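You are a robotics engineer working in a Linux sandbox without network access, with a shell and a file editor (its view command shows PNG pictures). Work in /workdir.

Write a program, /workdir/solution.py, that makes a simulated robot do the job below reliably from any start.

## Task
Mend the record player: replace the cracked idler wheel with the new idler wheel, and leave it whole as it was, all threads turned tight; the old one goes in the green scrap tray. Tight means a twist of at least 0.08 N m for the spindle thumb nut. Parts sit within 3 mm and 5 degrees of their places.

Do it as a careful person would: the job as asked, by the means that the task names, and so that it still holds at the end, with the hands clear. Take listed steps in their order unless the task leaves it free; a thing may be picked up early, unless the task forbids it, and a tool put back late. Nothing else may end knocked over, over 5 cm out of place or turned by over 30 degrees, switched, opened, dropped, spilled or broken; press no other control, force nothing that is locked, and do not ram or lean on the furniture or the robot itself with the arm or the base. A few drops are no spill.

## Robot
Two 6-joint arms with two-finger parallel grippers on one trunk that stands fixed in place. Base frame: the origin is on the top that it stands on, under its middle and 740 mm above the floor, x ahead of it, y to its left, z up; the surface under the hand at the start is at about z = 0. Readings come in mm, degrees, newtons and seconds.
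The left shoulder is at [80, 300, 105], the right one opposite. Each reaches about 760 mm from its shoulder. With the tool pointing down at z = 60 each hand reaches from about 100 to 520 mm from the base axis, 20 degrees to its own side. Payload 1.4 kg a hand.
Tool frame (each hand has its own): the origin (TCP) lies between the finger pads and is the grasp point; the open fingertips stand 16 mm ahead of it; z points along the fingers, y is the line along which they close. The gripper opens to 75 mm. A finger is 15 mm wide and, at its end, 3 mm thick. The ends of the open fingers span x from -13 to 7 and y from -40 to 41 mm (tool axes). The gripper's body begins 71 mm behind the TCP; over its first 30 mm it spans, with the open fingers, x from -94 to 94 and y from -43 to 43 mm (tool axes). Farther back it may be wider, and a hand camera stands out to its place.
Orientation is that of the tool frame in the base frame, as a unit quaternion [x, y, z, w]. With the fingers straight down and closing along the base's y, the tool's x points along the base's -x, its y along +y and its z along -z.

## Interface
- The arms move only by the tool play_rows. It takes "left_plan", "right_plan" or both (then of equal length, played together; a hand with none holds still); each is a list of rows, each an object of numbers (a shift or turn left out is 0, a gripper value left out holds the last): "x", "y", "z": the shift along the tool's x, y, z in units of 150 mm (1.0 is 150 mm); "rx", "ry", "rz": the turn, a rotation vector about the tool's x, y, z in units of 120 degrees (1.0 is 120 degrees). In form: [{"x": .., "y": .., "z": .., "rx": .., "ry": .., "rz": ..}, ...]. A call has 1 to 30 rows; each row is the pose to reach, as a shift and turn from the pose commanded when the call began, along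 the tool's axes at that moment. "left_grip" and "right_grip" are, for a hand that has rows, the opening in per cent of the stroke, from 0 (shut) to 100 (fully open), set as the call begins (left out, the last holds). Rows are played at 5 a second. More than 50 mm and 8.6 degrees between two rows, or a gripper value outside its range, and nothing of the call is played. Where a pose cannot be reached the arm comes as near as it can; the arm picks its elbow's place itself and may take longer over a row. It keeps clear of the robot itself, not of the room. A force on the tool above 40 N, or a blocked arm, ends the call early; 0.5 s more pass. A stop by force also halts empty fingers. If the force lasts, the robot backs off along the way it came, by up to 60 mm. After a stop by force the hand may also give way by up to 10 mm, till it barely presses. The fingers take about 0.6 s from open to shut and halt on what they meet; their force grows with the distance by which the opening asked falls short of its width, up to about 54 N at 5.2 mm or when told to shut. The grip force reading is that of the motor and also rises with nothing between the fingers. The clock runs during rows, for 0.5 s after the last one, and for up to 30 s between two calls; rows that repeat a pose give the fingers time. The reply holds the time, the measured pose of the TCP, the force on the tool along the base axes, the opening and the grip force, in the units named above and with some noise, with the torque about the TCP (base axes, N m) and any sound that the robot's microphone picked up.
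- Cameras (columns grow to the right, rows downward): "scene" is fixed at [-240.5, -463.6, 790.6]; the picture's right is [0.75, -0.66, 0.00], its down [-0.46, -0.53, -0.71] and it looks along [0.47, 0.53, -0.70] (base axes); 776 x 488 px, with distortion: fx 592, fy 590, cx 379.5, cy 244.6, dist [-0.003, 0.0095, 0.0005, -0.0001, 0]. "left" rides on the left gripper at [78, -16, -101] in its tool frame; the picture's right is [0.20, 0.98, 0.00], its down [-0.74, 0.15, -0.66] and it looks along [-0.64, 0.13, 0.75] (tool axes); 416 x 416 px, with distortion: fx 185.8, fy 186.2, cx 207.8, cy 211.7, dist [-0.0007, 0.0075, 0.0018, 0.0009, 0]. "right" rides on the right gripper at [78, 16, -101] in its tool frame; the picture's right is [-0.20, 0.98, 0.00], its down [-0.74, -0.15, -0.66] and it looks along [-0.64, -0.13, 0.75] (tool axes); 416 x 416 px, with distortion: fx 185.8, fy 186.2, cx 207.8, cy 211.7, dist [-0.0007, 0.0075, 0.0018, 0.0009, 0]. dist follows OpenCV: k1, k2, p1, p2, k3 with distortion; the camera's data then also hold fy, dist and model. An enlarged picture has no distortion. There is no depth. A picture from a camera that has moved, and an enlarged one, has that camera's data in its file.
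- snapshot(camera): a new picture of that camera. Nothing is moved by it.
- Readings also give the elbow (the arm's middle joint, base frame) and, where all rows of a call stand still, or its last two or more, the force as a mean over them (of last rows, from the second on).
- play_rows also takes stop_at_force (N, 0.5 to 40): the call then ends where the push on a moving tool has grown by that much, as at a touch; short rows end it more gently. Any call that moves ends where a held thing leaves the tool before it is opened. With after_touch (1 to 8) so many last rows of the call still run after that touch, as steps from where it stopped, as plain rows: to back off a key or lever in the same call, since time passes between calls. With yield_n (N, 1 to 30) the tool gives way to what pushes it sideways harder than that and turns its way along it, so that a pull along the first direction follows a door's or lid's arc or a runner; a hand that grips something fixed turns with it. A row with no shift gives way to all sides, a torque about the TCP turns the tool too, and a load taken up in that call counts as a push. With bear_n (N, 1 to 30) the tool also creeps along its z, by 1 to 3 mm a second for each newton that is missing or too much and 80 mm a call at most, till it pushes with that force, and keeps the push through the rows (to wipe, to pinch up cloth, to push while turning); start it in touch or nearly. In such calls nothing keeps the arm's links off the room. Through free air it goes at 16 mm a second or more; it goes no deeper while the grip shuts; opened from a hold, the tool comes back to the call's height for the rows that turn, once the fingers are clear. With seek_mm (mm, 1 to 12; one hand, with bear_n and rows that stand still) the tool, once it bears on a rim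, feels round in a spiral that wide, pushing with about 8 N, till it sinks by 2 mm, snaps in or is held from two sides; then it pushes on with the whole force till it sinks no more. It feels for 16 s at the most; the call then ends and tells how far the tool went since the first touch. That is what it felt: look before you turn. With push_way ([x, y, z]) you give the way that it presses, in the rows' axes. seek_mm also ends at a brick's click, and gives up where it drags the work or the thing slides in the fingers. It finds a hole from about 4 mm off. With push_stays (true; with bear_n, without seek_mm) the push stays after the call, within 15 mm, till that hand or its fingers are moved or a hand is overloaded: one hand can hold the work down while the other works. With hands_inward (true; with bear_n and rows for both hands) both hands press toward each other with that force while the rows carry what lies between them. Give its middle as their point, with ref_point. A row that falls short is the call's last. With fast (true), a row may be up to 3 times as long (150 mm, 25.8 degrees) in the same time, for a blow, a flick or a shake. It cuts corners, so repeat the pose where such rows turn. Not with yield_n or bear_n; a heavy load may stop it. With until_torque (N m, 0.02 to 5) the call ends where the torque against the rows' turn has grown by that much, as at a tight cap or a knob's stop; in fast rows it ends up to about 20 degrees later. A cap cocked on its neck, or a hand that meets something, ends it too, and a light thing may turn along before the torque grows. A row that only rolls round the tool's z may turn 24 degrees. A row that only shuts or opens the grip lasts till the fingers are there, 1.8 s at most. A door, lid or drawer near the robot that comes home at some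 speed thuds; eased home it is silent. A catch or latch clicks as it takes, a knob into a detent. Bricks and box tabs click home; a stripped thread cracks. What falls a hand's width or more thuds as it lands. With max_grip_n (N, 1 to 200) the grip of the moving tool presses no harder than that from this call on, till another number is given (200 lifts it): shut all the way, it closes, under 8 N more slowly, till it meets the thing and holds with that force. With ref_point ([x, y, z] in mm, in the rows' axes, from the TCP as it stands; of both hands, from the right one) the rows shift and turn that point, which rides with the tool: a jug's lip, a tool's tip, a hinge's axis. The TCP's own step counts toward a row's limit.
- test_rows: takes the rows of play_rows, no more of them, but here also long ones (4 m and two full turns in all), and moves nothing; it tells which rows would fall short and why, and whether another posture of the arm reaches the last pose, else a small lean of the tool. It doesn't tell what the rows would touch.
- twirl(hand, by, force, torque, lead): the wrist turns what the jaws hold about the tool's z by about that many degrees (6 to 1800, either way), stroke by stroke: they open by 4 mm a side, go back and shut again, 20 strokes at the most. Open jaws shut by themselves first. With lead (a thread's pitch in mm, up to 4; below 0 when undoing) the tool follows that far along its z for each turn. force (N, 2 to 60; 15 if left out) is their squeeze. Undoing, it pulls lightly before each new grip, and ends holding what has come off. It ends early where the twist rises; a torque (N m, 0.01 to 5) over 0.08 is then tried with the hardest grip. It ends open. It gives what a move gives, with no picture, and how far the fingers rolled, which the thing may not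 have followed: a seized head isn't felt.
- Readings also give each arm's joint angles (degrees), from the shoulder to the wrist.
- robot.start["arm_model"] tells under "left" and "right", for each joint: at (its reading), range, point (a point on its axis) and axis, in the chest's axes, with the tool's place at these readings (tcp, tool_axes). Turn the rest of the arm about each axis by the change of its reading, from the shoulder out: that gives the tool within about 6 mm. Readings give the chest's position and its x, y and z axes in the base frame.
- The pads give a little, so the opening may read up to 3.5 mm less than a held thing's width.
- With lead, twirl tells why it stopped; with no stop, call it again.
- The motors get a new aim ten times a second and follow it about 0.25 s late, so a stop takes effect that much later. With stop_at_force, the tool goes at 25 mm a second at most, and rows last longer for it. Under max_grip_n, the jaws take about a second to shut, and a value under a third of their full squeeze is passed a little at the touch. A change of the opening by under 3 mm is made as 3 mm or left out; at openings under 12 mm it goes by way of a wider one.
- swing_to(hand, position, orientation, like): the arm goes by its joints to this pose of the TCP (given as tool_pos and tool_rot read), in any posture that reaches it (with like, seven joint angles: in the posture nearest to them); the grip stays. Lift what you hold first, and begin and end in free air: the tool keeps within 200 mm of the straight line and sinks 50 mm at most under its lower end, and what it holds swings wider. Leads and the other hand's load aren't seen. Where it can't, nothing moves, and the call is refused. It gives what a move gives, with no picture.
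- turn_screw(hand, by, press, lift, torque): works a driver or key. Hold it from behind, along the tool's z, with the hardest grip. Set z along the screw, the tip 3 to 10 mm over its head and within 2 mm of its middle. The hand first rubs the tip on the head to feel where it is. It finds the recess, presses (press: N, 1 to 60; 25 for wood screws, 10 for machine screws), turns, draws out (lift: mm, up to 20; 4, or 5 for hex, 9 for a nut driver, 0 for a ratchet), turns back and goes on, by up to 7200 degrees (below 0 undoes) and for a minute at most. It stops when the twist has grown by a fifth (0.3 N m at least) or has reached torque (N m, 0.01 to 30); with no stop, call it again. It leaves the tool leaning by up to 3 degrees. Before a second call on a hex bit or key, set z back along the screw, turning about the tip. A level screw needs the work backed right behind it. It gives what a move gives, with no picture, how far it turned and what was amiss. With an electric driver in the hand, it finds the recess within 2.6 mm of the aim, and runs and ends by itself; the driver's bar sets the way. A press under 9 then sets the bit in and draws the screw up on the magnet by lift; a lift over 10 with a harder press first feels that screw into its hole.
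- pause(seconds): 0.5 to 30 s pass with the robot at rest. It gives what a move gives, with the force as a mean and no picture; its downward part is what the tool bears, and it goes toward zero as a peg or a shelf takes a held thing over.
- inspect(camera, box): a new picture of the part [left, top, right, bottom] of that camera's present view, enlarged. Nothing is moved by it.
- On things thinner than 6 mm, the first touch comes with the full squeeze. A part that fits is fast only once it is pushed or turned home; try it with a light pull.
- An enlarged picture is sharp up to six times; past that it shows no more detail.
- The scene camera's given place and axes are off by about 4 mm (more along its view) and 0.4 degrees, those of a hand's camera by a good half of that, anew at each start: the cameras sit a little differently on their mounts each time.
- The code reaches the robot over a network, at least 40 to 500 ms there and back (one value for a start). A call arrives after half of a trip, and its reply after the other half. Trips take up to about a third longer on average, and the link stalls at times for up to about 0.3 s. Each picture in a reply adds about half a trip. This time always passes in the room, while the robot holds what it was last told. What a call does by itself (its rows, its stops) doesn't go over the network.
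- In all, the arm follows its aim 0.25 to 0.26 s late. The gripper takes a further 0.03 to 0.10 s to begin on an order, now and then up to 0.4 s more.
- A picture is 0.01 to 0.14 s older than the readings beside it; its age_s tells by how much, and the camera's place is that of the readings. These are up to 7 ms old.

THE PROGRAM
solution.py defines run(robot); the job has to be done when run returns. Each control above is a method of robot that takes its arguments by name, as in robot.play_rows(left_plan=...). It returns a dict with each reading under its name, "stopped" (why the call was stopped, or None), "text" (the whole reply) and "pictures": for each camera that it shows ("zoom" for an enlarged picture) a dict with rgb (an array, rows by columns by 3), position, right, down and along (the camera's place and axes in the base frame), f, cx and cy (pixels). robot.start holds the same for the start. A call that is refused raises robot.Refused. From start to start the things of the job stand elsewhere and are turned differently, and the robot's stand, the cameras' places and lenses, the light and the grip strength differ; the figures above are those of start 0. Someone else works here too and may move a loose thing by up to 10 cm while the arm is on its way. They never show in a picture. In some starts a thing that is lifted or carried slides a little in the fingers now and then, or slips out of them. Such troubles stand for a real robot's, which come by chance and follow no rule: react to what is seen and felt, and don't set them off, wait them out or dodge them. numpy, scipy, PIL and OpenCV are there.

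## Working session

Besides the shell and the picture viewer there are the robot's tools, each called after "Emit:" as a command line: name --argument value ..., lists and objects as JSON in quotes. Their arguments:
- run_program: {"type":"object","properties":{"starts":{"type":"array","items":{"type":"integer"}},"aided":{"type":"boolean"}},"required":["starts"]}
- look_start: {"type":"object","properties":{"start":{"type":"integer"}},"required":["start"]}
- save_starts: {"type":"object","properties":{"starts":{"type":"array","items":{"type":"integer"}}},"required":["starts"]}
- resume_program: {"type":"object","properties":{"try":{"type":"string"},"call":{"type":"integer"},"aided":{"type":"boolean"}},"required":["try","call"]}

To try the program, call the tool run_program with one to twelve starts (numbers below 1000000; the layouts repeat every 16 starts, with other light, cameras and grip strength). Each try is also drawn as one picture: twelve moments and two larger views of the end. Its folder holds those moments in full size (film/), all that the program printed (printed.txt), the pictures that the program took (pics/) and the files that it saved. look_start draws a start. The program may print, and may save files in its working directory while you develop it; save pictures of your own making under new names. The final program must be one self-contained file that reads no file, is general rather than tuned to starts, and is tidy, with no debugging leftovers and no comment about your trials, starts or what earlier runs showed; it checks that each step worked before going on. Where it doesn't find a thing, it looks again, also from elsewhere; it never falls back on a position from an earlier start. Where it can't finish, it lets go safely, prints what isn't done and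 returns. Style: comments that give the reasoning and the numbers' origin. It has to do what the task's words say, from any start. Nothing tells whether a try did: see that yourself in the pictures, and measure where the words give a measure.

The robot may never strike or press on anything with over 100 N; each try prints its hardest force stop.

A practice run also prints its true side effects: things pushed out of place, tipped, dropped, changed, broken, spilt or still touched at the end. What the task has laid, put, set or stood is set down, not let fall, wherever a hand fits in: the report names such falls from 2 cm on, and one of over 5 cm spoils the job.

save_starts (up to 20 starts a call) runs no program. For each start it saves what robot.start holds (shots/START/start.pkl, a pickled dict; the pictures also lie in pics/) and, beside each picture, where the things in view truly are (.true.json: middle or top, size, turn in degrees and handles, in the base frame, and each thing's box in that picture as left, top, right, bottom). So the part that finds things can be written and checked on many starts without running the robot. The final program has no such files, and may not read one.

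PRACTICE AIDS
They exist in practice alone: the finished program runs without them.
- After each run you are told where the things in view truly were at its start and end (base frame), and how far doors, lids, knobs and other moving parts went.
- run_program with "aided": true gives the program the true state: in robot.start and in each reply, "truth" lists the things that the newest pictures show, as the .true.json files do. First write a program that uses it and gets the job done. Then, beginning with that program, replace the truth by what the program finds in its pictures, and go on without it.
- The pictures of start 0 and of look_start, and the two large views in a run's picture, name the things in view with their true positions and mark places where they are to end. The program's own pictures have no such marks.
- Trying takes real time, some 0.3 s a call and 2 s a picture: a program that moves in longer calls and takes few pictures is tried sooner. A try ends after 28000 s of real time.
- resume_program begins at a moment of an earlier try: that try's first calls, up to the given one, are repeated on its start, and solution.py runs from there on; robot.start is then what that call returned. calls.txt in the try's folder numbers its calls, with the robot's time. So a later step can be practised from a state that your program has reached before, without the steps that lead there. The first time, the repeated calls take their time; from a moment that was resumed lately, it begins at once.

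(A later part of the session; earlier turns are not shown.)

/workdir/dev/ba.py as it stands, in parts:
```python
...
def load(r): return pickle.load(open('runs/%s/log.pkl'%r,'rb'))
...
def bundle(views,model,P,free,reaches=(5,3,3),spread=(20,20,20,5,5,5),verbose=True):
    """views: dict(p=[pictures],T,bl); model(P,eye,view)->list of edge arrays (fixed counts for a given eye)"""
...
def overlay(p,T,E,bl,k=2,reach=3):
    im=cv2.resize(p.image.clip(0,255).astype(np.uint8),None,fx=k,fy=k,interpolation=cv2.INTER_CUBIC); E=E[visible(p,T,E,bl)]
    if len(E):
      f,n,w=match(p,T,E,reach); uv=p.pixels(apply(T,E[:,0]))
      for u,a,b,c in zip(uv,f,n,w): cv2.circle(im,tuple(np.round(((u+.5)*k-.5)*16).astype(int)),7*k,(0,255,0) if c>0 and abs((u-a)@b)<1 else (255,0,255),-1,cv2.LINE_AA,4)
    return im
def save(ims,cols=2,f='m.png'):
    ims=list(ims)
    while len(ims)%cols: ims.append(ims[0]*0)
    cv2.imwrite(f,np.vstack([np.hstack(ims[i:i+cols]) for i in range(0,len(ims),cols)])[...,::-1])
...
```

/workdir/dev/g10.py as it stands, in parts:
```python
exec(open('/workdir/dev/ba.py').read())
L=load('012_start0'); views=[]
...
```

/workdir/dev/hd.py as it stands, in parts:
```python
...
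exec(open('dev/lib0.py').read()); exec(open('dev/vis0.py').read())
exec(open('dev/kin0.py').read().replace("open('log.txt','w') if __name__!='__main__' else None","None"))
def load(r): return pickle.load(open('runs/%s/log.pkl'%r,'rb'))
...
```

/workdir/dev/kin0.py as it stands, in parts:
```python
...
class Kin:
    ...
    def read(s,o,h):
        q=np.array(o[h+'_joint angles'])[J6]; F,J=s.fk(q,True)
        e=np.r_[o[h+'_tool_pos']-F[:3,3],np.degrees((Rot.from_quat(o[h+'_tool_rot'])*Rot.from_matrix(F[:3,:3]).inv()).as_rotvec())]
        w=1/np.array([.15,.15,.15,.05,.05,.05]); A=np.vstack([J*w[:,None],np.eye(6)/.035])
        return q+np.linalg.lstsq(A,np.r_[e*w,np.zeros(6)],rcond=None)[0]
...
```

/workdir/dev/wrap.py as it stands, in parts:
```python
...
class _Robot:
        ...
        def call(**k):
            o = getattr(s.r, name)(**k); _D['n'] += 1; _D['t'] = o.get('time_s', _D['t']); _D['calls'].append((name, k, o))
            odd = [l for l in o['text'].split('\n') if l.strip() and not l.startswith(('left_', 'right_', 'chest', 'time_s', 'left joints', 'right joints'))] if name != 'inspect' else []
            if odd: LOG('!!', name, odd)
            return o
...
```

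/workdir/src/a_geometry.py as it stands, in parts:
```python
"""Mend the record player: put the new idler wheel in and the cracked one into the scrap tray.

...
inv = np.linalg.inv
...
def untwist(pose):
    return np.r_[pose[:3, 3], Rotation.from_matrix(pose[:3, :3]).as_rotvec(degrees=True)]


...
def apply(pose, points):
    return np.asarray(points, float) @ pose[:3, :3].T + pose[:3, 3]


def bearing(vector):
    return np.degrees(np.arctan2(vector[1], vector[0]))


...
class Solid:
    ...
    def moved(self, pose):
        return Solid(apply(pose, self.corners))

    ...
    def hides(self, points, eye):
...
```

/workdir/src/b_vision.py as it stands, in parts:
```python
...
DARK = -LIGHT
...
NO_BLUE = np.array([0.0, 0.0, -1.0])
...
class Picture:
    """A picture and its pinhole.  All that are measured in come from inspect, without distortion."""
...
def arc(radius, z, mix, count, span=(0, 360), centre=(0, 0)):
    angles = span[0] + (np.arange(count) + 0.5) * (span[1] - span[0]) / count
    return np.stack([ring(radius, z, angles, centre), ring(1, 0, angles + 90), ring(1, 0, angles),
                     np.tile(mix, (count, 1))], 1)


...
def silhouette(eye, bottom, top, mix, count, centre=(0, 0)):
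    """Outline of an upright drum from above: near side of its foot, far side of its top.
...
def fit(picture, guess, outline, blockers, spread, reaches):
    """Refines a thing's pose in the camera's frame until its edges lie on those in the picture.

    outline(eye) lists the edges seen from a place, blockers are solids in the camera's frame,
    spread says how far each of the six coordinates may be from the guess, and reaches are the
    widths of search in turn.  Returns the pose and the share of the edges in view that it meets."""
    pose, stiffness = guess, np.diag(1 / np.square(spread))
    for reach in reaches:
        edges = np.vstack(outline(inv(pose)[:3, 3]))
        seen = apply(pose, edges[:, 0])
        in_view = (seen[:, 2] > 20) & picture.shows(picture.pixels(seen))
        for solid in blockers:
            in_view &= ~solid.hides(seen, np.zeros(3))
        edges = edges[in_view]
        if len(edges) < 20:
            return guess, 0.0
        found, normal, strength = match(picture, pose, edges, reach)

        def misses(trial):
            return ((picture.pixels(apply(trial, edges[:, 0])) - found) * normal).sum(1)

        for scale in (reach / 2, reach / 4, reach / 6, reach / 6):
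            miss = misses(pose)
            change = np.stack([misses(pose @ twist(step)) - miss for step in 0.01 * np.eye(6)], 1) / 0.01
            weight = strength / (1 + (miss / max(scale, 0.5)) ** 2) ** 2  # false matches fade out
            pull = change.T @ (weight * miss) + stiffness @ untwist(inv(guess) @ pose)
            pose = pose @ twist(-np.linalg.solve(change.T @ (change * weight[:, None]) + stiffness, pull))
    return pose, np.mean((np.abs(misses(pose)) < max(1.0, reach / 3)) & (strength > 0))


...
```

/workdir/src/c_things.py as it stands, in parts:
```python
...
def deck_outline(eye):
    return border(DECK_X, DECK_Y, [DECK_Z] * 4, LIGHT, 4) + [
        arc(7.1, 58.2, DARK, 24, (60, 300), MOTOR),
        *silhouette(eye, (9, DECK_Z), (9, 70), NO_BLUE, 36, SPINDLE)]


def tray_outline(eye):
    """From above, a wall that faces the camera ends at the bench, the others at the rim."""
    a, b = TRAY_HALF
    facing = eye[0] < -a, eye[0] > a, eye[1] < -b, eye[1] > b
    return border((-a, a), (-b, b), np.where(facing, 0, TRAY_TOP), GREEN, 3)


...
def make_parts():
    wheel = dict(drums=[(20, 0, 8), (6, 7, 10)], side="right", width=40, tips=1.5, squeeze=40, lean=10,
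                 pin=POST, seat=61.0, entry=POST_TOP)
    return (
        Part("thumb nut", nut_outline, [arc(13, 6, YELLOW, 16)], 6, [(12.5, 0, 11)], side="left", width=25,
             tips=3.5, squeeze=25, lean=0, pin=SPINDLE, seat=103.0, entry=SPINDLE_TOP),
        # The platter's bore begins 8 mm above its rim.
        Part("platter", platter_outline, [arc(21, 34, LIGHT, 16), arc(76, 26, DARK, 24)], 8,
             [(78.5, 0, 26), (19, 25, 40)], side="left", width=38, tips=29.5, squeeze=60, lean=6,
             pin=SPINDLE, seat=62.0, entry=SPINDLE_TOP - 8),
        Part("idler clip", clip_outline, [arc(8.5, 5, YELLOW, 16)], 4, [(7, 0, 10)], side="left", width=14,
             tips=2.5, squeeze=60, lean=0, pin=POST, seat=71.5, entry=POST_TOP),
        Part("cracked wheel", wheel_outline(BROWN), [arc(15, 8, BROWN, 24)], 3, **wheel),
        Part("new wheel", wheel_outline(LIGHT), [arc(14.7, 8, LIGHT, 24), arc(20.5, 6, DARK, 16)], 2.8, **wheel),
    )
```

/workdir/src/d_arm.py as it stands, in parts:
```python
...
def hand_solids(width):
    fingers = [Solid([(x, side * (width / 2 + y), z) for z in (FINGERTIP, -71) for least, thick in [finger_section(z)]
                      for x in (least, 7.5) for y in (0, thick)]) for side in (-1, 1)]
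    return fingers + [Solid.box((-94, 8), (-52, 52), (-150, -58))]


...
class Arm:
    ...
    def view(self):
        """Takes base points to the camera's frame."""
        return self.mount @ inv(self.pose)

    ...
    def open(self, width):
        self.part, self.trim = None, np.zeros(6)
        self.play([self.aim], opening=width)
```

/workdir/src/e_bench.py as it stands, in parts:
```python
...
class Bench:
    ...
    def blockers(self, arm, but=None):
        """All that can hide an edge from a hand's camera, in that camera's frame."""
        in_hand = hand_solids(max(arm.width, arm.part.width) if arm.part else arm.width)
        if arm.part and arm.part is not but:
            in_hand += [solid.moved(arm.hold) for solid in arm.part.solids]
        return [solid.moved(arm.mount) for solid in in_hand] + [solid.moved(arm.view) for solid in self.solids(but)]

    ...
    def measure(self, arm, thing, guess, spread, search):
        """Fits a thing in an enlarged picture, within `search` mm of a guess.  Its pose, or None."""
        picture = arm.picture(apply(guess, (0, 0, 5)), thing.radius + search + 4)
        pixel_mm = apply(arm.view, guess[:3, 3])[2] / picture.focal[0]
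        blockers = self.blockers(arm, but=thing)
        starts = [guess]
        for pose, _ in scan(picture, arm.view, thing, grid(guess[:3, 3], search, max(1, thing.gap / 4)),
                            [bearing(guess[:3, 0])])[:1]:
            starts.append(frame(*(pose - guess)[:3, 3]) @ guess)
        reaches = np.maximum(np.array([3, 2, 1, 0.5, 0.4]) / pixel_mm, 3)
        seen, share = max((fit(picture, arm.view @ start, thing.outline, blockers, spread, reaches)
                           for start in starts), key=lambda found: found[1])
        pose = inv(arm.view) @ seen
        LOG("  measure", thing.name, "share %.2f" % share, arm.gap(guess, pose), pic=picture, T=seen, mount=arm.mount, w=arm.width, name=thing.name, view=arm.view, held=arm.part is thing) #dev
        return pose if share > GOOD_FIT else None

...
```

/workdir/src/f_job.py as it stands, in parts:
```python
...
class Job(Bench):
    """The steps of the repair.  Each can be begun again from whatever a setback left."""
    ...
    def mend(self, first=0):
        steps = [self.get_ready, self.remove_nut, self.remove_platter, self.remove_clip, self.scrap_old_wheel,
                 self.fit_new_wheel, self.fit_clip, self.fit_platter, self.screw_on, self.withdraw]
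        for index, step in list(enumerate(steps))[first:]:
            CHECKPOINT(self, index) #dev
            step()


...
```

```bash
cd /workdir && cat src/f_job.py dev/wrap.py dev/mk.sh dev/ba.py
```

```text
# ------------------------------------------------------------------------------ the job

STROKE_ROLL = 100  # the wrist rolls 118 degrees either way; the rest is for its errors


class Job(Bench):
    """The steps of the repair.  Each can be begun again from whatever a setback left."""

    # ---- taking and putting down

    def grasp_pose(self, part, yaw):
        lean = np.radians(part.lean)
        lowest = FINGERTIP * np.cos(lean) + 7 * np.sin(lean)  # leaning dips a corner of the fingertip
        return frame(*part.pose[:3, 3]) @ frame(z=part.tips + lowest) @ hand_frame(yaw, part.lean)

    def close_on(self, arm, part, force):
        arm.shut(force)
        LOG("shut", part.name, arm.width) #dev
        if not part.width - 4.5 < arm.width < part.width + 2:
            arm.open(min(STROKE, part.width + 20))
            raise Setback(f"the fingers did not close on the {part.name}")

    def reach_for(self, arm, part, yaw, tries=4):
        """Brings the open fingers round a part, to within 1.5 mm sideways and 1 mm in height."""
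        for _ in range(tries):
            arm.approach(self.grasp_pose(part, yaw))
            if not self.locate(arm, part):
                raise Setback(f"the {part.name} is not where it was")
            gap = arm.gap(arm.pose, self.grasp_pose(part, yaw))
            LOG("reach", gap) #dev
            if norm(gap[:2]) < 1.5 and abs(gap[2]) < 1:
                return

    def pick(self, arm, part):
        """Grips a part where it rests and lifts it clear."""
        opening = min(STROKE, part.width + 18)
        if not part.seated:
            self.find(arm, part)
        pose = self.best_turn(arm, lambda yaw: self.grasp_pose(part, yaw), opening, but=part)
        if pose is None:
            raise Trouble(f"the {part.name} is out of reach")
        yaw = arm.outward(pose) + arm.roll(pose)
        self.travel(arm, raised(pose, 35), opening)
        if not self.locate(arm, part, search=20):
            raise Setback(f"the {part.name} is not where it was")
        arm.move(raised(self.grasp_pose(part, yaw), 12), step=10)
        if not self.locate(arm, part):
            raise Setback(f"the {part.name} is not where it was")
        self.reach_for(arm, part, yaw)
        self.close_on(arm, part, part.squeeze)
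        self.take_up(arm, part)
        self.lift(arm, part)

    def take_up(self, arm, part):
        """While it still rests, its height is known, so one picture fixes how it is held."""
        self.locate(arm, part, search=6)
        arm.part, arm.hold, arm.trim = part, inv(arm.pose) @ part.pose, np.zeros(6)
        part.pose, part.seated = None, False
        LOG("  hold", (inv(arm.hold))[:3, 3]) #dev

    def height_of_load(self, arm):
        return (arm.pose @ arm.hold)[2, 3]

    def lift(self, arm, part):
        start, height = arm.pose, self.height_of_load(arm)
        on_pin = norm((start @ arm.hold - self.on_pin(part, 0))[:2, 3]) < 4 and height > DECK_Z
        rise = (part.entry + 10 if on_pin else height + 15) - height
        arm.move(raised(start, max(rise, 15)), step=5)
        LOG("lifted", self.height_of_load(arm) - height, rise, arm.reply.get("heard")) #dev

    def load_at(self, arm, place, yaw):
        """The tool's pose that has the load upright at a place."""
        heading = bearing(inv(arm.hold)[:3, 1]) - 90
        return frame(*place, yaw - heading) @ inv(arm.hold)

    def bring(self, arm, place, above, opening):
        """Carries the load over a place; returns the yaw at which there is room to let go there."""
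        pose = self.best_turn(arm, lambda yaw: self.load_at(arm, place, yaw), opening)
        if pose is None:
            raise Trouble(f"the place for the {arm.part.name} is out of reach")
        self.travel(arm, raised(pose, above))
        return arm.outward(pose) + arm.roll(pose)

    def press(self, arm, goal, lag):
        """Lowers the hand toward a goal and past it, until it is held `lag` mm behind its command.

        The arm is a spring of about 0.8 N/mm, which tells a touch better than the force readings."""
        depth = lag + 2
        for _ in range(4):
            arm.move(raised(goal, -depth), step=4)
            behind = arm.pose[2, 3] - (goal[2, 3] - depth)
            LOG("press", depth, "behind %.1f" % behind, "load z %.1f" % self.height_of_load(arm), arm.reply.get("heard"), arm.reply[arm.side + "_wrist_force"]) #dev
            if behind > lag:
                return
            depth += lag + 2 - behind
        raise Setback(f"the {arm.part.name} found nothing to rest on")

    def let_go(self, arm, opening):
        part = arm.part
        arm.relax()
        pose = arm.pose @ arm.hold
        arm.open(opening)
        part.pose = frame(*pose[:3, 3], bearing(pose[:3, 0]))
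        arm.move(raised(arm.pose, 30), step=8)

    def set_down(self, arm, place, yaw):
        part = arm.part
        self.check_hold(arm)
        goal = self.load_at(arm, place, yaw)
        arm.move(raised(goal, 8), step=12)
        self.press(arm, goal, 4.5)
        self.let_go(arm, min(STROKE, part.width + 12))
        part.pose[2, 3] = place[2]

    def free_place(self, radius, taken=()):
        """The roomiest place on the bench beside the left arm."""
        places = grid((250, 250, 16), 110, 5)
        room = np.min([solid.distance(places) for solid in self.solids() + ROBOT_SOLIDS + list(taken)], 0) - radius
        # A part may overhang the bench's edge, but its middle keeps well back from it.
        room = np.minimum(room, BENCH_LEFT - 35 - radius / 4 - places[:, 1])
        # Near the arm's foot, the hand's camera would meet the upper arm.
        room = np.minimum(room, norm(places - self.arms["left"].pivots[0] * [1, 1, 0], axis=1) - 150)
        return places[room.argmax()] * [1, 1, 0]

    # ---- fitting a part on its pin

    def start_on_pin(self, arm, yaw, bite):
        """Gets the load's bore `bite` mm onto its pin."""
        part = arm.part
        # The picture tells least about how far ahead of the camera the load is, so misses try that way.
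        for ahead in (0, 0, 1.2, -1.2, 2.2, -2.2):
            def at(height):
                return self.load_at(arm, apply(self.on_pin(part, height, yaw), (ahead, 0, 0)), yaw)

            self.look(arm)
            self.check_hold(arm)
            for _ in range(5):
                arm.approach(at(part.entry + 4))
                self.look(arm)
                self.check_hold(arm)
                gap = arm.gap(arm.pose @ arm.hold, at(part.entry + 4) @ arm.hold)
                LOG("align", gap) #dev
                if norm(gap[:2]) < 0.8:
                    break
            arm.move(at(part.entry - 8), step=2)
            self.look(arm)
            self.check_hold(arm)
            LOG("entered", part.entry - self.height_of_load(arm), arm.gap(arm.pose @ arm.hold, at(0) @ arm.hold)[[0, 1, 3, 4]], arm.reply.get("heard")) #dev
            if self.height_of_load(arm) < part.entry - bite:
                return
            arm.move(at(part.entry + 12), step=5)
        raise Setback(f"the {part.name} does not go on")

    def fit_part(self, part, lag):
        arm, opening = self.arms[part.side], min(STROKE, part.width + 12)
        if arm.part is not part:
            self.pick(arm, part)
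        seat = self.on_pin(part, part.seat)[:3, 3]
        yaw = self.bring(arm, seat, part.entry + 14 - part.seat, opening)
        self.start_on_pin(arm, yaw, 3.5)
        self.press(arm, self.load_at(arm, seat, yaw), lag)
        self.let_go(arm, opening)
        part.seated = True
        self.look(arm)
        pose = self.measure(arm, part, self.on_pin(part, part.seat), (0.2, 0.2, 5, 1, 1, 0.01), 1)
        LOG("seated", None if pose is None else untwist(inv(self.on_pin(part, part.seat)) @ pose)) #dev
        part.pose = self.on_pin(part, part.seat, bearing(part.pose[:3, 0]))

    # ---- the thumb nut

    def nut_pose(self, roll, rise=0):
        arm = self.arms["left"]
        return raised(self.grasp_pose(self.nut, arm.outward(self.nut.pose) + roll), rise)

    def grip_nut(self, roll, force):
        """Rolls the open hand round to one end of a stroke and grips the nut on the spindle."""
        arm, nut = self.arms["left"], self.nut
        arm.play([arm.aim] + arm.aims_through([self.nut_pose(roll, 6)], turn=20), opening=44, fast=True)
        for _ in range(4):
            arm.approach(self.nut_pose(roll))
            self.look(arm)
            pose = self.measure(arm, nut, nut.pose, (0.1, 0.1, 5, 0.1, 0.1, 0.01), 1)
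            if pose is None:
                raise Setback("the thumb nut is not on the spindle")
            nut.pose = self.on_pin(nut, pose[2, 3])
            gap = arm.gap(arm.pose, self.nut_pose(roll))
            LOG("at nut z %.2f" % pose[2, 3], gap) #dev
            if norm(gap[:2]) < 2 and abs(gap[2]) < 1.5:
                break
        self.close_on(arm, nut, force)

    def comes_off(self):
        """Pulls with some 10 N.  On its thread the nut gives under 1 mm; free, it rises by 6 or more."""
        arm = self.arms["left"]
        before, aim = arm.pose, arm.aim
        arm.move(raised(before, 11), step=6)
        rise = arm.pose[2, 3] - before[2, 3]
        LOG("pull %.1f" % rise) #dev
        return rise > 3.5

    def unscrew(self):
        arm, nut = self.arms["left"], self.nut
        self.travel(arm, self.nut_pose(-STROKE_ROLL, 25), 44)
        self.look(arm)
        for _ in range(24):
            self.grip_nut(-STROKE_ROLL, nut.squeeze)
            hold = inv(arm.pose) @ nut.pose
            arm.play(arm.aims_through([self.nut_pose(STROKE_ROLL, 0.5)], turn=16), fast=True)
            if nut.pose[2, 3] > nut.seat + 2 and self.comes_off():
                arm.part, arm.hold, nut.pose, nut.seated = nut, hold, None, False
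                arm.move(raised(arm.pose, 10), step=5)
                return
        raise Trouble("the thumb nut does not come off")

    def screw_on(self):
        arm, nut = self.arms["left"], self.nut
        if arm.part is not nut:
            self.pick(arm, nut)
        top = self.on_pin(nut, nut.entry + 14)
        yaw = arm.outward(top) + STROKE_ROLL
        self.travel(arm, self.load_at(arm, top[:3, 3], yaw))
        self.start_on_pin(arm, yaw, 1.5)
        CHECKPOINT(self, "nut entered") #dev
        raise Trouble("not written")

    # ---- the steps

    def get_ready(self):
        for arm in self.arms.values():
            arm.swing(arm.home)
            arm.open(STROKE)
            arm.calibrate()
            LOG("mount", untwist(inv(inv(arm.lens.pose) @ arm.forward(Arm(self.robot, arm.side).joints)[0]) @ arm.mount)) #dev
        self.survey(self.arms["left"])

    def park(self, part, place):
        arm = self.arms[part.side]
        yaw = self.bring(arm, place, 20, min(STROKE, part.width + 12))
        if place[2] > DECK_Z - 10:
            self.look(arm)
        self.set_down(arm, place, yaw)

    def remove_nut(self):
        arm = self.arms["left"]
        if self.nut.seated:
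            self.unscrew()
        elif not arm.part:
            self.pick(arm, self.nut)
        for_platter = Solid.drum(self.platter.radius, (0, 40), self.free_place(self.platter.radius))
        self.park(self.nut, self.free_place(self.nut.radius, [for_platter]))

    def remove_platter(self):
        if not self.arms["left"].part:
            self.pick(self.arms["left"], self.platter)
        self.park(self.platter, self.free_place(self.platter.radius))

    def remove_clip(self):
        arm = self.arms["left"]
        if not arm.part:
            self.pick(arm, self.clip)
        self.park(self.clip, apply(self.player.pose, (-35, -40, DECK_Z)))
        self.travel(arm, arm.home)

    def scrap_old_wheel(self):
        arm = self.arms["right"]
        if not arm.part:
            self.regain_player(arm)
            self.find(arm, self.tray)
            self.pick(arm, self.old_wheel)
        yaw = self.bring(arm, apply(self.tray.pose, (0, 0, TRAY_FLOOR)), 45, 52)
        self.locate(arm, self.tray)
        self.set_down(arm, apply(self.tray.pose, (0, 0, TRAY_FLOOR)), yaw)

    def fit_new_wheel(self):
        self.fit_part(self.new_wheel, 5)
        self.travel(self.arms["right"], self.arms["right"].home)

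    def fit_clip(self):
        self.fit_part(self.clip, 22)

    def fit_platter(self):
        self.fit_part(self.platter, 5)

    def withdraw(self):
        for arm in self.arms.values():
            self.travel(arm, arm.home)

    def mend(self, first=0):
        steps = [self.get_ready, self.remove_nut, self.remove_platter, self.remove_clip, self.scrap_old_wheel,
                 self.fit_new_wheel, self.fit_clip, self.fit_platter, self.screw_on, self.withdraw]
        for index, step in list(enumerate(steps))[first:]:
            CHECKPOINT(self, index) #dev
            step()


def run(robot):
    Job(robot).mend()


# ---------------------------------------------------------------- development wrapper
import pickle, traceback, copy
np.set_printoptions(precision=2, suppress=True, linewidth=250)
_D = dict(n=0, t=0, calls=[], fits=[], f=None)
def LOG(*a, pic=None, **k):
    if _D['f'] is None: _D['f'] = open('log.txt', 'w')
    print('%d %.0fs' % (_D['n'], _D['t']), *a, file=_D['f'], flush=True)
    if pic is not None: _D['fits'].append(dict(call=_D['n'], tag=a[0].strip(), **k))
def _state(job):
    return dict(arms={s: {k: (v.name if k == 'part' and v else v) for k, v in a.__dict__.items() if k not in ('robot', 'lens')} for s, a in job.arms.items()},
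                things={t.name: {k: v for k, v in t.__dict__.items() if k not in ('outline', 'solids', 'marks') and k in ('pose', 'seated', 'last', 'upturned')} for t in (job.player, job.tray, *job.parts)},
                job={k: v for k, v in job.__dict__.items() if isinstance(v, (int, float, bool, np.ndarray))})
def CHECKPOINT(job, tag):
    LOG('=== CHECKPOINT', tag)
    _D.setdefault('cp', {})[_D['n']] = (tag, copy.deepcopy(_state(job)))
class _Robot:
    def __init__(s, r, start): s.r = r; s.start = start; s.Refused = r.Refused
    def __getattr__(s, name):
        def call(**k):
            o = getattr(s.r, name)(**k); _D['n'] += 1; _D['t'] = o.get('time_s', _D['t']); _D['calls'].append((name, k, o))
            odd = [l for l in o['text'].split('\n') if l.strip() and not l.startswith(('left_', 'right_', 'chest', 'time_s', 'left joints', 'right joints'))] if name != 'inspect' else []
            if odd: LOG('!!', name, odd)
            return o
        return call
_run = run
def run(robot):
    try:
        if RESUME is None:
            _D['calls'].append(('start', {}, robot.start)); _run(_Robot(robot, robot.start))
        else:
            old = pickle.load(open('/workdir/runs/%s/log.pkl' % RESUME[0], 'rb')); n = RESUME[1]
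            _D['n'] = n; _D['calls'] = old['calls'][:n + 1]; _D['cp'] = {k: v for k, v in old['cp'].items() if k <= n}
            job = Job(_Robot(robot, old['calls'][0][2])); tag, st = old['cp'][n]
            things = {t.name: t for t in (job.player, job.tray, *job.parts)}
            for k, v in st['things'].items(): things[k].__dict__.update(v)
            for k, v in st['arms'].items(): job.arms[k].__dict__.update(v); job.arms[k].part = things.get(v['part'])
            job.__dict__.update(st['job'])
            EXPERIMENT(job, tag)
    except Exception:
        LOG(traceback.format_exc()); print(traceback.format_exc()[-200:])
    finally:
        pickle.dump({k: v for k, v in _D.items() if k != 'f'}, open('log.pkl', 'wb'))
def EXPERIMENT(job, tag): job.mend(tag)
# usage: mk.sh [RUN CALL [experiment.py]] | mk.sh final
cd /workdir
if [ "$1" = final ]; then cat src/[a-z]_*.py | grep -v '#dev$' > solution.py
else cat src/[a-z]_*.py dev/wrap.py > solution.py
  if [ -n "$1" ] && [ "$1" != - ]; then echo "RESUME = ('$1', $2)" >> solution.py; else echo "RESUME = None" >> solution.py; fi
  if [ -n "$3" ]; then cat dev/$3 >> solution.py; fi
fi
python3 -m py_compile solution.py; date
import os,pickle; os.chdir('/workdir')
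exec(open('src/a_geometry.py').read()); exec(open('src/b_vision.py').read())
np.set_printoptions(precision=2,suppress=True,linewidth=200)
def load(r): return pickle.load(open('runs/%s/log.pkl'%r,'rb'))
def visible(p,T,E,bl):
    s=apply(T,E[:,0]); m=(s[:,2]>20)&p.shows(p.pixels(s))
    for b in bl: m&=~b.hides(s,np.zeros(3))
    return m
def bundle(views,model,P,free,reaches=(5,3,3),spread=(20,20,20,5,5,5),verbose=True):
    """views: dict(p=[pictures],T,bl); model(P,eye,view)->list of edge arrays (fixed counts for a given eye)"""
    from scipy.optimize import least_squares
    for v in views: v.setdefault('T0',v['T'])
    for reach in reaches:
        obs=[]
        for v in views:
            eye=inv(v['T'])[:3,3]; Es=model(P,eye,v); E=np.vstack(Es); K=np.concatenate([[k]*len(e) for k,e in enumerate(Es)]); o=[]
            for p in v['p']:
                m=visible(p,v['T'],E,v['bl'])
                if m.any(): o.append((p,m,*match(p,v['T'],E[m],reach)))
            obs.append((eye,K,o))
        def res(P,v,T,ob):
            E=np.vstack(model(P,ob[0],v))[:,0]
            return np.concatenate([((p.pixels(apply(T,E[m]))-f)*n).sum(1) for p,m,f,n,w in ob[2]])
        for it in range(3):
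            n=len(free); H=np.eye(n+6*len(views))*1e-3; g=np.zeros(len(H))
            for i,(v,ob) in enumerate(zip(views,obs)):
                r=res(P,v,v['T'],ob); J=[(res({**P,k:P[k]+1e-3},v,v['T'],ob)-r)/1e-3 if len(res({**P,k:P[k]+1e-3},v,v['T'],ob))==len(r) else 0*r for k in free]+[(res(P,v,v['T']@twist(s),ob)-r)/.01 for s in .01*np.eye(6)]
                J=np.array(J).T; w=np.concatenate([o[4] for o in ob[2]])/(1+(r/(reach/3 if it==0 else .6))**2)**2
                ix=np.r_[0:n,n+6*i:n+6*i+6]; H[np.ix_(ix,ix)]+=J.T@(J*w[:,None]); g[ix]+=J.T@(w*r)
                S=1/np.square(v.get('spread',spread)); H[ix[n:],ix[n:]]+=S; g[ix[n:]]+=S*untwist(inv(v['T0'])@v['T'])
            d=-np.linalg.solve(H,g)
            P={**P,**{k:P[k]+d[j] for j,k in enumerate(free)}}
            for i,v in enumerate(views): v['T']=v['T']@twist(d[n+6*i:n+6*i+6])
    sd=np.sqrt(np.diag(inv(H)))*.3
    print(' '.join('%s=%.2f(%.2f)'%(k,P[k],sd[j]) for j,k in enumerate(free)))
    if verbose:
      for v,ob in zip(views,obs):
        r=res(P,v,v['T'],ob); K=np.concatenate([ob[1][o[1]] for o in ob[2]]); w=np.concatenate([o[4] for o in ob[2]])
        print(v['id'],' '.join('%d:%d/%d%+.1f'%(k,((K==k)&(w>0)&(abs(r)<1)).sum(),(K==k).sum(),np.median(r[K==k])) for k in np.unique(K)))
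    return P
def overlay(p,T,E,bl,k=2,reach=3):
    im=cv2.resize(p.image.clip(0,255).astype(np.uint8),None,fx=k,fy=k,interpolation=cv2.INTER_CUBIC); E=E[visible(p,T,E,bl)]
    if len(E):
      f,n,w=match(p,T,E,reach); uv=p.pixels(apply(T,E[:,0]))
      for u,a,b,c in zip(uv,f,n,w): cv2.circle(im,tuple(np.round(((u+.5)*k-.5)*16).astype(int)),7*k,(0,255,0) if c>0 and abs((u-a)@b)<1 else (255,0,255),-1,cv2.LINE_AA,4)
    return im
def save(ims,cols=2,f='m.png'):
    ims=list(ims)
    while len(ims)%cols: ims.append(ims[0]*0)
    cv2.imwrite(f,np.vstack([np.hstack(ims[i:i+cols]) for i in range(0,len(ims),cols)])[...,::-1])
def fingers(w,pad=1.5):
    out=[Solid([(x,s*(w/2+y),z) for z,xs,ys in ((16+pad,(-6-pad,7+pad),(-pad,3+pad)),(-62,(-72-pad,8+pad),(-pad,28+pad)),(-75,(-72-pad,8+pad),(-pad,28+pad))) for x in xs for y in ys]) for s in (1,-1)]
    return out+[Solid.box((-90,8),(-52,52),(-58,-150))]
```

```bash
cd /workdir && for s in 0 2 9; do echo == $s; cut -c1-220 runs/013_start$s/log.txt | tail -25; done; ls runs/013_start0 runs/013_start0/pics; cat dev/zm.py
```

```text
== 0
13 19s survey [  0.     0.31  -0.66  -0.19   2.68   1.75 271.43 103.49 -95.98]
13 19s === CHECKPOINT 1
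15 21s   player left share 0.97 [-1.62 -0.17 -0.52 -0.17 -0.08  0.1 ]
18 24s   player left share 0.88 [ 0.34 -0.62  0.51  0.03 -0.08  0.02]
19 24s   measure thumb nut share 0.40 [-0.02  0.02  0.89 -0.   -0.    0.  ]
19 24s Traceback (most recent call last):
  File "solution.py", line 1253, in run
    _D['calls'].append(('start', {}, robot.start)); _run(_Robot(robot, robot.start))
                                                    ~~~~^^^^^^^^^^^^^^^^^^^^^^^^^^^^
  File "solution.py", line 1222, in run
    Job(robot).mend()
    ~~~~~~~~~~~~~~~^^
  File "solution.py", line 1218, in mend
    step()
    ~~~~^^
  File "solution.py", line 1171, in remove_nut
    self.unscrew()
    ~~~~~~~~~~~~^^
  File "solution.py", line 1131, in unscrew
    self.grip_nut(-STROKE_ROLL, nut.squeeze)
    ~~~~~~~~~~~~~^^^^^^^^^^^^^^^^^^^^^^^^^^^
  File "solution.py", line 1109, in grip_nut
    raise Setback("the thumb nut is not on the spindle")
<run_path>.Setback: the thumb nut is not on the spindle

== 2
13 20s survey [ -0.    -0.21   0.58   2.49  -0.84   3.73 237.22 128.87 -82.65]
13 20s === CHECKPOINT 1
15 22s   player left share 0.97 [-1.07  0.07  0.06 -0.12 -0.08 -0.18]
18 26s   player left share 0.97 [-0.95 -0.63 -0.1  -0.14 -0.05  0.22]
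19 26s   measure thumb nut share 0.40 [ 0.01 -0.02  0.66  0.    0.    0.  ]
19 26s Traceback (most recent call last):
  File "solution.py", line 1253, in run
    _D['calls'].append(('start', {}, robot.start)); _run(_Robot(robot, robot.start))
                                                    ~~~~^^^^^^^^^^^^^^^^^^^^^^^^^^^^
  File "solution.py", line 1222, in run
    Job(robot).mend()
    ~~~~~~~~~~~~~~~^^
  File "solution.py", line 1218, in mend
    step()
    ~~~~^^
  File "solution.py", line 1171, in remove_nut
    self.unscrew()
    ~~~~~~~~~~~~^^
  File "solution.py", line 1131, in unscrew
    self.grip_nut(-STROKE_ROLL, nut.squeeze)
    ~~~~~~~~~~~~~^^^^^^^^^^^^^^^^^^^^^^^^^^^
  File "solution.py", line 1109, in grip_nut
    raise Setback("the thumb nut is not on the spindle")
<run_path>.Setback: the thumb nut is not on the spindle

== 9
11 15s survey [ -0.    -0.21   0.31  -1.13  -1.74   0.27 218.52  95.   -58.95]
13 21s   player left share 0.93 [-1.2  -2.34 -0.5  -1.03  0.21  0.05]
13 21s survey [ -0.     0.23  -0.15  -1.34  -1.67   0.61 221.11  92.67 -58.61]
13 21s === CHECKPOINT 1
15 25s   player left share 0.00 [ 0.  0. -0. -0. -0. -0.]
15 25s Traceback (most recent call last):
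  File "solution.py", line 1253, in run
    _D['calls'].append(('start', {}, robot.start)); _run(_Robot(robot, robot.start))
                                                    ~~~~^^^^^^^^^^^^^^^^^^^^^^^^^^^^
  File "solution.py", line 1222, in run
    Job(robot).mend()
    ~~~~~~~~~~~~~~~^^
  File "solution.py", line 1218, in mend
    step()
    ~~~~^^
  File "solution.py", line 1171, in remove_nut
    self.unscrew()
    ~~~~~~~~~~~~^^
  File "solution.py", line 1129, in unscrew
    self.look(arm)
    ~~~~~~~~~^^^^^
  File "solution.py", line 840, in look
    raise Setback("the record player is not where it was")
<run_path>.Setback: the record player is not where it was

runs/013_start0:
calls.txt
film
film.png
log.pkl
log.txt
pics
printed.txt
solution.py

runs/013_start0/pics:
000_left.json
000_left.png
000_right.json
000_right.png
000_scene.json
000_scene.png
003_zoom.json
003_zoom.png
006_zoom.json
006_zoom.png
007_zoom.json
007_zoom.png
010_zoom.json
010_zoom.png
013_zoom.json
013_zoom.png
016_zoom.json
016_zoom.png
018_zoom.json
018_zoom.png
022_zoom.json
022_zoom.png
023_zoom.json
023_zoom.png
import sys,pickle,numpy as np,cv2
L=pickle.load(open('runs/%s/log.pkl'%sys.argv[1],'rb')); cols=int(sys.argv[2]); ims=[]
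idx=[int(x) for x in sys.argv[3:]] if not sys.argv[3].startswith('z') else [i for i,(n,k,o) in enumerate(L) if i>=int(sys.argv[3][1:]) and n=='inspect' and list(k['box'])!=[0,0,416,416]]
for i in idx:
    im=list(L[i][2]['pictures'].values())[-1]['rgb']; h,w=im.shape[:2]
    if w!=h: im=cv2.resize(im[:,(w-h)//2:(w-h)//2+h],(416,416),interpolation=cv2.INTER_AREA)
    im=im.copy(); cv2.putText(im,str(i),(4,16),0,.5,(255,255,0)); ims.append(im)
while len(ims)%cols: ims.append(ims[0]*0)
cv2.imwrite('m.png',np.vstack([np.hstack(ims[i:i+cols]) for i in range(0,len(ims),cols)])[...,::-1])
```

```bash
cd /workdir && cat > dev/fo.py <<'EOF'
# overlay logged fits: fo.py cols RUN:call[,call..] ...
import sys
exec(open('/workdir/dev/ba.py').read()); exec(open('src/c_things.py').read()); exec(open('src/d_arm.py').read())
PARTS={p.name:p for p in make_parts()}
def pic(L,n): return Picture(L['calls'][n][2]['pictures']['zoom'])
def edges_of(f):
    eye=inv(f['T'])[:3,3]
    if f['tag'].startswith('player'):
        E=deck_outline(eye)
        for p,s in zip(PARTS.values(),f['state']):
            if s and p.name not in('thumb nut','idler clip'):
                pl=np.array([*p.pin,p.seat]); E+=[a+np.vstack([pl,np.zeros((3,3))]) for a in p.outline(eye-pl)]
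        return np.vstack(E)
    if f['name']=='scrap tray': return np.vstack(tray_outline(eye))
    return np.vstack(PARTS[f['name']].outline(eye))
if __name__=='__main__':
    ims=[]; cols=int(sys.argv[1])
    for a in sys.argv[2:]:
        r,cs=a.split(':'); L=load(r)
        for c in cs.split(','):
            fs=[f for f in L['fits'] if f['call']==int(c.rstrip('r'))]
            p=pic(L,int(c.rstrip('r'))) ; 
            if c.endswith('r') or not fs: im=cv2.resize(list(L['calls'][int(c.rstrip('r'))][2]['pictures'].values())[-1]['rgb'],None,fx=1.2,fy=1.2,interpolation=cv2.INTER_CUBIC)
            else:
                f=fs[-1]; im=overlay(p,f['T'],edges_of(f),[s.moved(f['mount']) for s in hand_solids(f['w'])])
            im=cv2.resize(im,(500,500),interpolation=cv2.INTER_AREA); cv2.putText(im,r[:3]+r[9:]+':'+c,(4,16),0,.5,(255,255,0)); ims.append(im)
    save(ims,cols)
EOF
python3 dev/fo.py 3 013_start0:18,19 013_start2:18,19 013_start9:13,15; cat runs/013_start9/log.txt | head -20 | cut -c1-200
```

```text
0 0s === CHECKPOINT 0
3 2s mount [-2.15  0.9  -1.85 -0.02 -0.06  0.05]
6 6s mount [ 0.26 -1.37  1.46 -0.12  0.09  0.16]
7 6s   scene platter [(array([208.,  80.,  62.]), 0.96), (array([ 44., -28.,  62.]), 0.59), (array([ 36., -12.,  62.]), 0.49)]
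9 11s   player left share 0.76 [ 9.11  8.07  0.71  1.48 -1.23  0.79]
9 11s survey [ -0.     0.05  -0.11  -1.13  -1.43   0.   220.58  94.06 -59.22]
11 15s   player left share 0.89 [-0.11 -0.7   0.77 -0.    0.7   0.  ]
11 15s survey [ -0.    -0.21   0.31  -1.13  -1.74   0.27 218.52  95.   -58.95]
13 21s   player left share 0.93 [-1.2  -2.34 -0.5  -1.03  0.21  0.05]
13 21s survey [ -0.     0.23  -0.15  -1.34  -1.67   0.61 221.11  92.67 -58.61]
13 21s === CHECKPOINT 1
15 25s   player left share 0.00 [ 0.  0. -0. -0. -0. -0.]
15 25s Traceback (most recent call last):
  File "solution.py", line 1253, in run
    _D['calls'].append(('start', {}, robot.start)); _run(_Robot(robot, robot.start))
                                                    ~~~~^^^^^^^^^^^^^^^^^^^^^^^^^^^^
  File "solution.py", line 1222, in run
    Job(robot).mend()
    ~~~~~~~~~~~~~~~^^
  File "solution.py", line 1218, in mend
```

View /workdir/m.png

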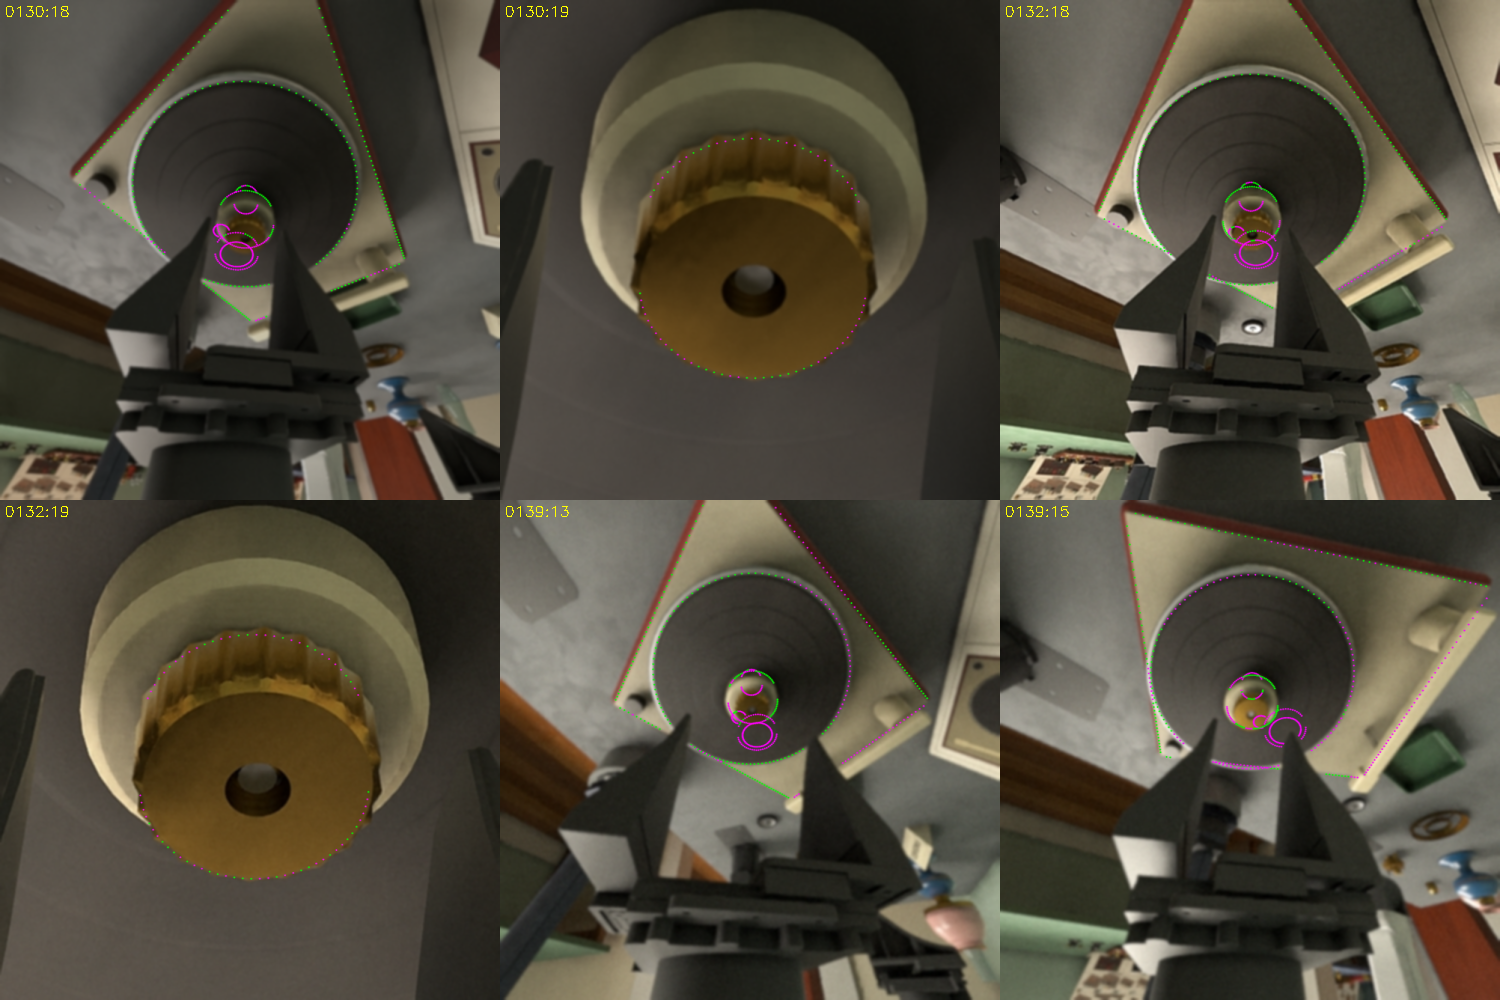

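```bash
cd /workdir && python3 - <<'EOF'
exec(open('dev/fo.py').read().split("if __name__")[0])
L=load('013_start9')
for i in (8,10,12,14):
    n,k,o=L['calls'][i]; print(i,n,len(k.get('left_plan',[])),o['time_s'],o['left_joint angles'],o['left_tool_pos'],o['stopped']); 
print(L['calls'][14][2]['text'][:900])
for r in L['calls'][14][1]['left_plan']: print(np.array(list(r.values()))*([150]*3+[120]*3))
L=load('013_start0')
for i in (8,10,12,14,16,17):
    n,k,o=L['calls'][i]; print(i,n,len(k.get('left_plan',[])),o['time_s'],o['left_joint angles'],o['left_tool_pos'],o['stopped']); 
EOF
```

```text
8 play_rows 11 10.6 [56.4, 8.3, 0.0, 88.9, 82.9, 90.2, -0.7] [207.4, 80.5, 155.1] None
10 play_rows 12 15.0 [43.5, 1.8, 0.0, 95.9, 83.5, 91.7, 61.3] [220.2, 101.5, 154.7] None
12 play_rows 23 21.4 [61.2, 1.2, 0.0, 96.3, 83.0, 92.4, -61.1] [221.6, 100.2, 158.0] None
14 play_rows 7 24.6 [61.3, -2.6, 0.0, 101.5, 82.7, 91.2, -91.1] [223.5, 100.2, 150.9] None
time_s: 24.6
left_tool_pos: [223.5, 100.2, 150.9]
left_tool_rot: [0.971, 0.238, 0.006, -0.016]
left_wrist_force: [1.2, -3.4, 1.9]
left_wrist_torque: [0.04, 0.01, 0.05]
left_gripper_width: 43.9
left_grip_force: 0.0
left_joint angles: [61.3, -2.6, 0.0, 101.5, 82.7, 91.2, -91.1]
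left_elbow: [64.0, 293.2, 369.0]
right_tool_pos: [259.0, -297.8, 152.2]
right_tool_rot: [0.003, 1.0, 0.004, -0.001]
right_wrist_force: [-0.1, 0.0, 1.2]
right_wrist_torque: [0.03, 0.09, -0.01]
right_gripper_width: 74.9
right_grip_force: 0.2
right_joint angles: [0.2, -6.0, 0.0, 104.1, 82.0, 89.6, 0.5]
right_elbow: [52.1, -300.3, 367.9]
left joints allow a turn about the tool's z of: [20.0, -220.0]
chest position: [-0.1, -0.2, 105.1]
chest axes: [[1.0, 0.0, 0.0], [0.0, 1.0, 0.0], [0.0, 0.0, 1.0]]
[-0.99 -5.14  0.6   1.36 -0.79  5.88]
[-0.85 -4.74  0.76  1.59 -1.03 11.96]
[-0.71 -4.35  0.93  1.83 -1.23 18.04]
[-0.59 -3.99  1.09  2.06 -1.4  24.12]
[ 2.48 -2.72  1.41  2.32 -1.55 29.5 ]
[ 0.02  1.26  8.45  1.24 -1.8  29.47]
[ 0.02  1.26  8.45  1.24 -1.8  29.47]
8 play_rows 10 8.7 [44.4, 12.0, 0.0, 84.2, 83.5, 90.2, -0.4] [262.1, 103.5, 155.9] None
10 play_rows 13 12.7 [35.6, 7.7, 0.0, 89.6, 83.3, 88.3, 62.0] [264.6, 100.1, 156.1] None
12 play_rows 23 18.6 [50.6, 7.9, 0.0, 89.6, 83.2, 86.8, -62.8] [263.3, 99.5, 152.5] None
14 play_rows 7 21.2 [50.8, 2.3, 0.0, 96.8, 81.1, 86.3, -93.6] [265.0, 100.9, 146.5] None
16 play_rows 2 22.9 [50.9, 2.5, 0.0, 101.4, 77.6, 86.6, -93.9] [263.2, 103.9, 125.7] None
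17 play_rows 4 24.4 [50.7, 2.4, 0.0, 102.7, 75.2, 86.4, -93.7] [266.3, 100.6, 120.5] None
```

```bash
cd /workdir && cat > dev/rp.py <<'EOF'
# offline replay: exec this, then job=replay(RUN[,checkpoint call]) ; recorded replies are fed in order
import os,pickle,glob,sys,traceback,copy; os.chdir('/workdir')
for _f in sorted(glob.glob('src/[a-z]_*.py')): exec(compile(open(_f).read(),_f,'exec'))
np.set_printoptions(precision=2,suppress=True,linewidth=200)
def load(r): return pickle.load(open('runs/%s/log.pkl'%r,'rb'))
class End(Exception): pass
_S=dict(n=0,quiet=False)
def LOG(*a,pic=None,**k):
    if not _S['quiet']: print(_S['n'],*a)
def CHECKPOINT(job,tag): pass
class Fake:
    class Refused(Exception): pass
    def __init__(s,L,n,stop): s.L=L; s.start=L['calls'][0][2]; _S['n']=n; s.stop=stop
    def __getattr__(s,name):
        def call(**k):
            _S['n']+=1; n=_S['n']
            if n>=len(s.L['calls']) or n>s.stop or s.L['calls'][n][0]!=name: raise End(n,name)
            return s.L['calls'][n][2]
        return call
def restore(r,n,stop=1e9):
    L=load(r); job=Job(Fake(L,n,stop)); tag,st=L['cp'][n]
    things={t.name:t for t in (job.player,job.tray,*job.parts)}
    for k,v in st['things'].items(): things[k].__dict__.update(v)
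    for k,v in st['arms'].items(): job.arms[k].__dict__.update(v); job.arms[k].part=things.get(v['part'])
    job.__dict__.update(st['job']); return job,tag
def replay(r,n=0,stop=1e9):
    job,tag=restore(r,n,stop)
    try: job.mend(tag)
    except End as e: print('end',e)
    except (Setback,Trouble) as e: print('failed',e)
    return job
EOF
python3 - <<'EOF'
exec(open('dev/rp.py').read())
job=replay('013_start9',13,14)
arm=job.arms['left']; guess=arm.view@job.player.pose
E=np.vstack(job.player.outline(inv(guess)[:3,3])); seen=apply(guess,E[:,0])
print([int(s.hides(seen,np.zeros(3)).sum()) for s in job.blockers(arm)],len(E))
for s in job.blockers(arm):
    if s.hides(seen,np.zeros(3)).all(): print(s.planes, s.corners)
EOF
```

```text
end (15, 'inspect')
[19, 44, 0, 0, 50, 9, 5, 0, 10, 0, 4, 52, 201, 51, 5, 0, 0] 578
```

```bash
cd /workdir && python3 - <<'EOF'
exec(open('dev/rp.py').read())
job=replay('013_start9',13,14)
arm=job.arms['left']; guess=arm.view@job.player.pose
L=load('013_start9'); p=Picture(L['calls'][15][2]['pictures']['zoom'])
bl=job.blockers(arm)
for reaches in ((16, 12, 8, 5, 3, 3), (8, 5, 3, 3), (4, 3, 2.5),(8,),(8,5),(4,)):
    T,s=fit(p,guess,job.player.outline,bl,(3,3,3,.7,.7,.7),reaches); print(reaches,s,untwist(inv(guess)@T))
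EOF
```

```text
end (15, 'inspect')
(16, 12, 8, 5, 3, 3) 0.0 [-0.  0.  0. -0. -0.  0.]
(8, 5, 3, 3) 0.0 [-0.  0.  0. -0. -0.  0.]
(4, 3, 2.5) 0.0 [-0.  0.  0. -0. -0.  0.]
(8,) 0.9405204460966543 [-0.65  0.58 -1.72  0.19 -0.16  0.08]
(8, 5) 0.0 [-0.  0.  0. -0. -0.  0.]
(4,) 0.9033457249070632 [-0.69  0.47 -1.72  0.09 -0.09  0.09]
```

```bash
cd /workdir && python3 - <<'EOF'
import re
s=open('src/b_vision.py').read()
s=s.replace("""        for solid in blockers:
            in_view &= ~solid.hides(seen, np.zeros(3))
""","""        for solid in blockers:  # they stand in keeping with the guess
            in_view &= ~solid.hides(apply(guess, edges[:, 0]), np.zeros(3))
""")
open('src/b_vision.py','w').write(s)
s=open('src/e_bench.py').read()
s=s.replace("np.array([3, 2, 1, 0.5, 0.4]) / pixel_mm","np.array([3, 2, 1.3, 1, 1]) / pixel_mm")
open('src/e_bench.py','w').write(s)
EOF
cat > dev/t1.py <<'EOF'
exec(open('/workdir/dev/fo.py').read().split("if __name__")[0])
V=[]
for r in ('013_start0','013_start2'):
    L=load(r); f=[f for f in L['fits'] if f['call']==19][-1]
    V.append(dict(id=r,p=[pic(L,19)],T=f['T'],bl=[s.moved(f['mount']) for s in hand_solids(f['w'])],spread=(2,2,.3,.1,.1,.01)))
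def model(P,eye,v):
    t=bearing(eye)
    return silhouette(eye,(P['r0'],P['z0']),(P['r1'],P['z1']),NO_BLUE,72)+[arc(P['rb'],11,DARK,24),arc(P['rt'],11,DARK,24,(t-70,t+70))]
P=dict(r0=12.1,z0=.6,r1=11.7,z1=11,rb=3.3,rt=11.5)
P=bundle(V,model,P,['r0','r1','rb','rt'],reaches=(8,6,6))
save([overlay(v['p'][0],v['T'],np.vstack(model(P,inv(v['T'])[:3,3],v)),v['bl'],reach=6) for v in V])
EOF
python3 dev/t1.py
```

```text
r0=12.11(0.02) r1=11.92(0.02) rb=3.34(0.01) rt=11.72(0.01)
013_start0 0:12/32+0.2 1:14/40-0.4 2:20/24+0.0 3:21/24-0.0
013_start2 0:12/32-0.3 1:18/40-0.1 2:21/24-0.1 3:22/24+0.2
```

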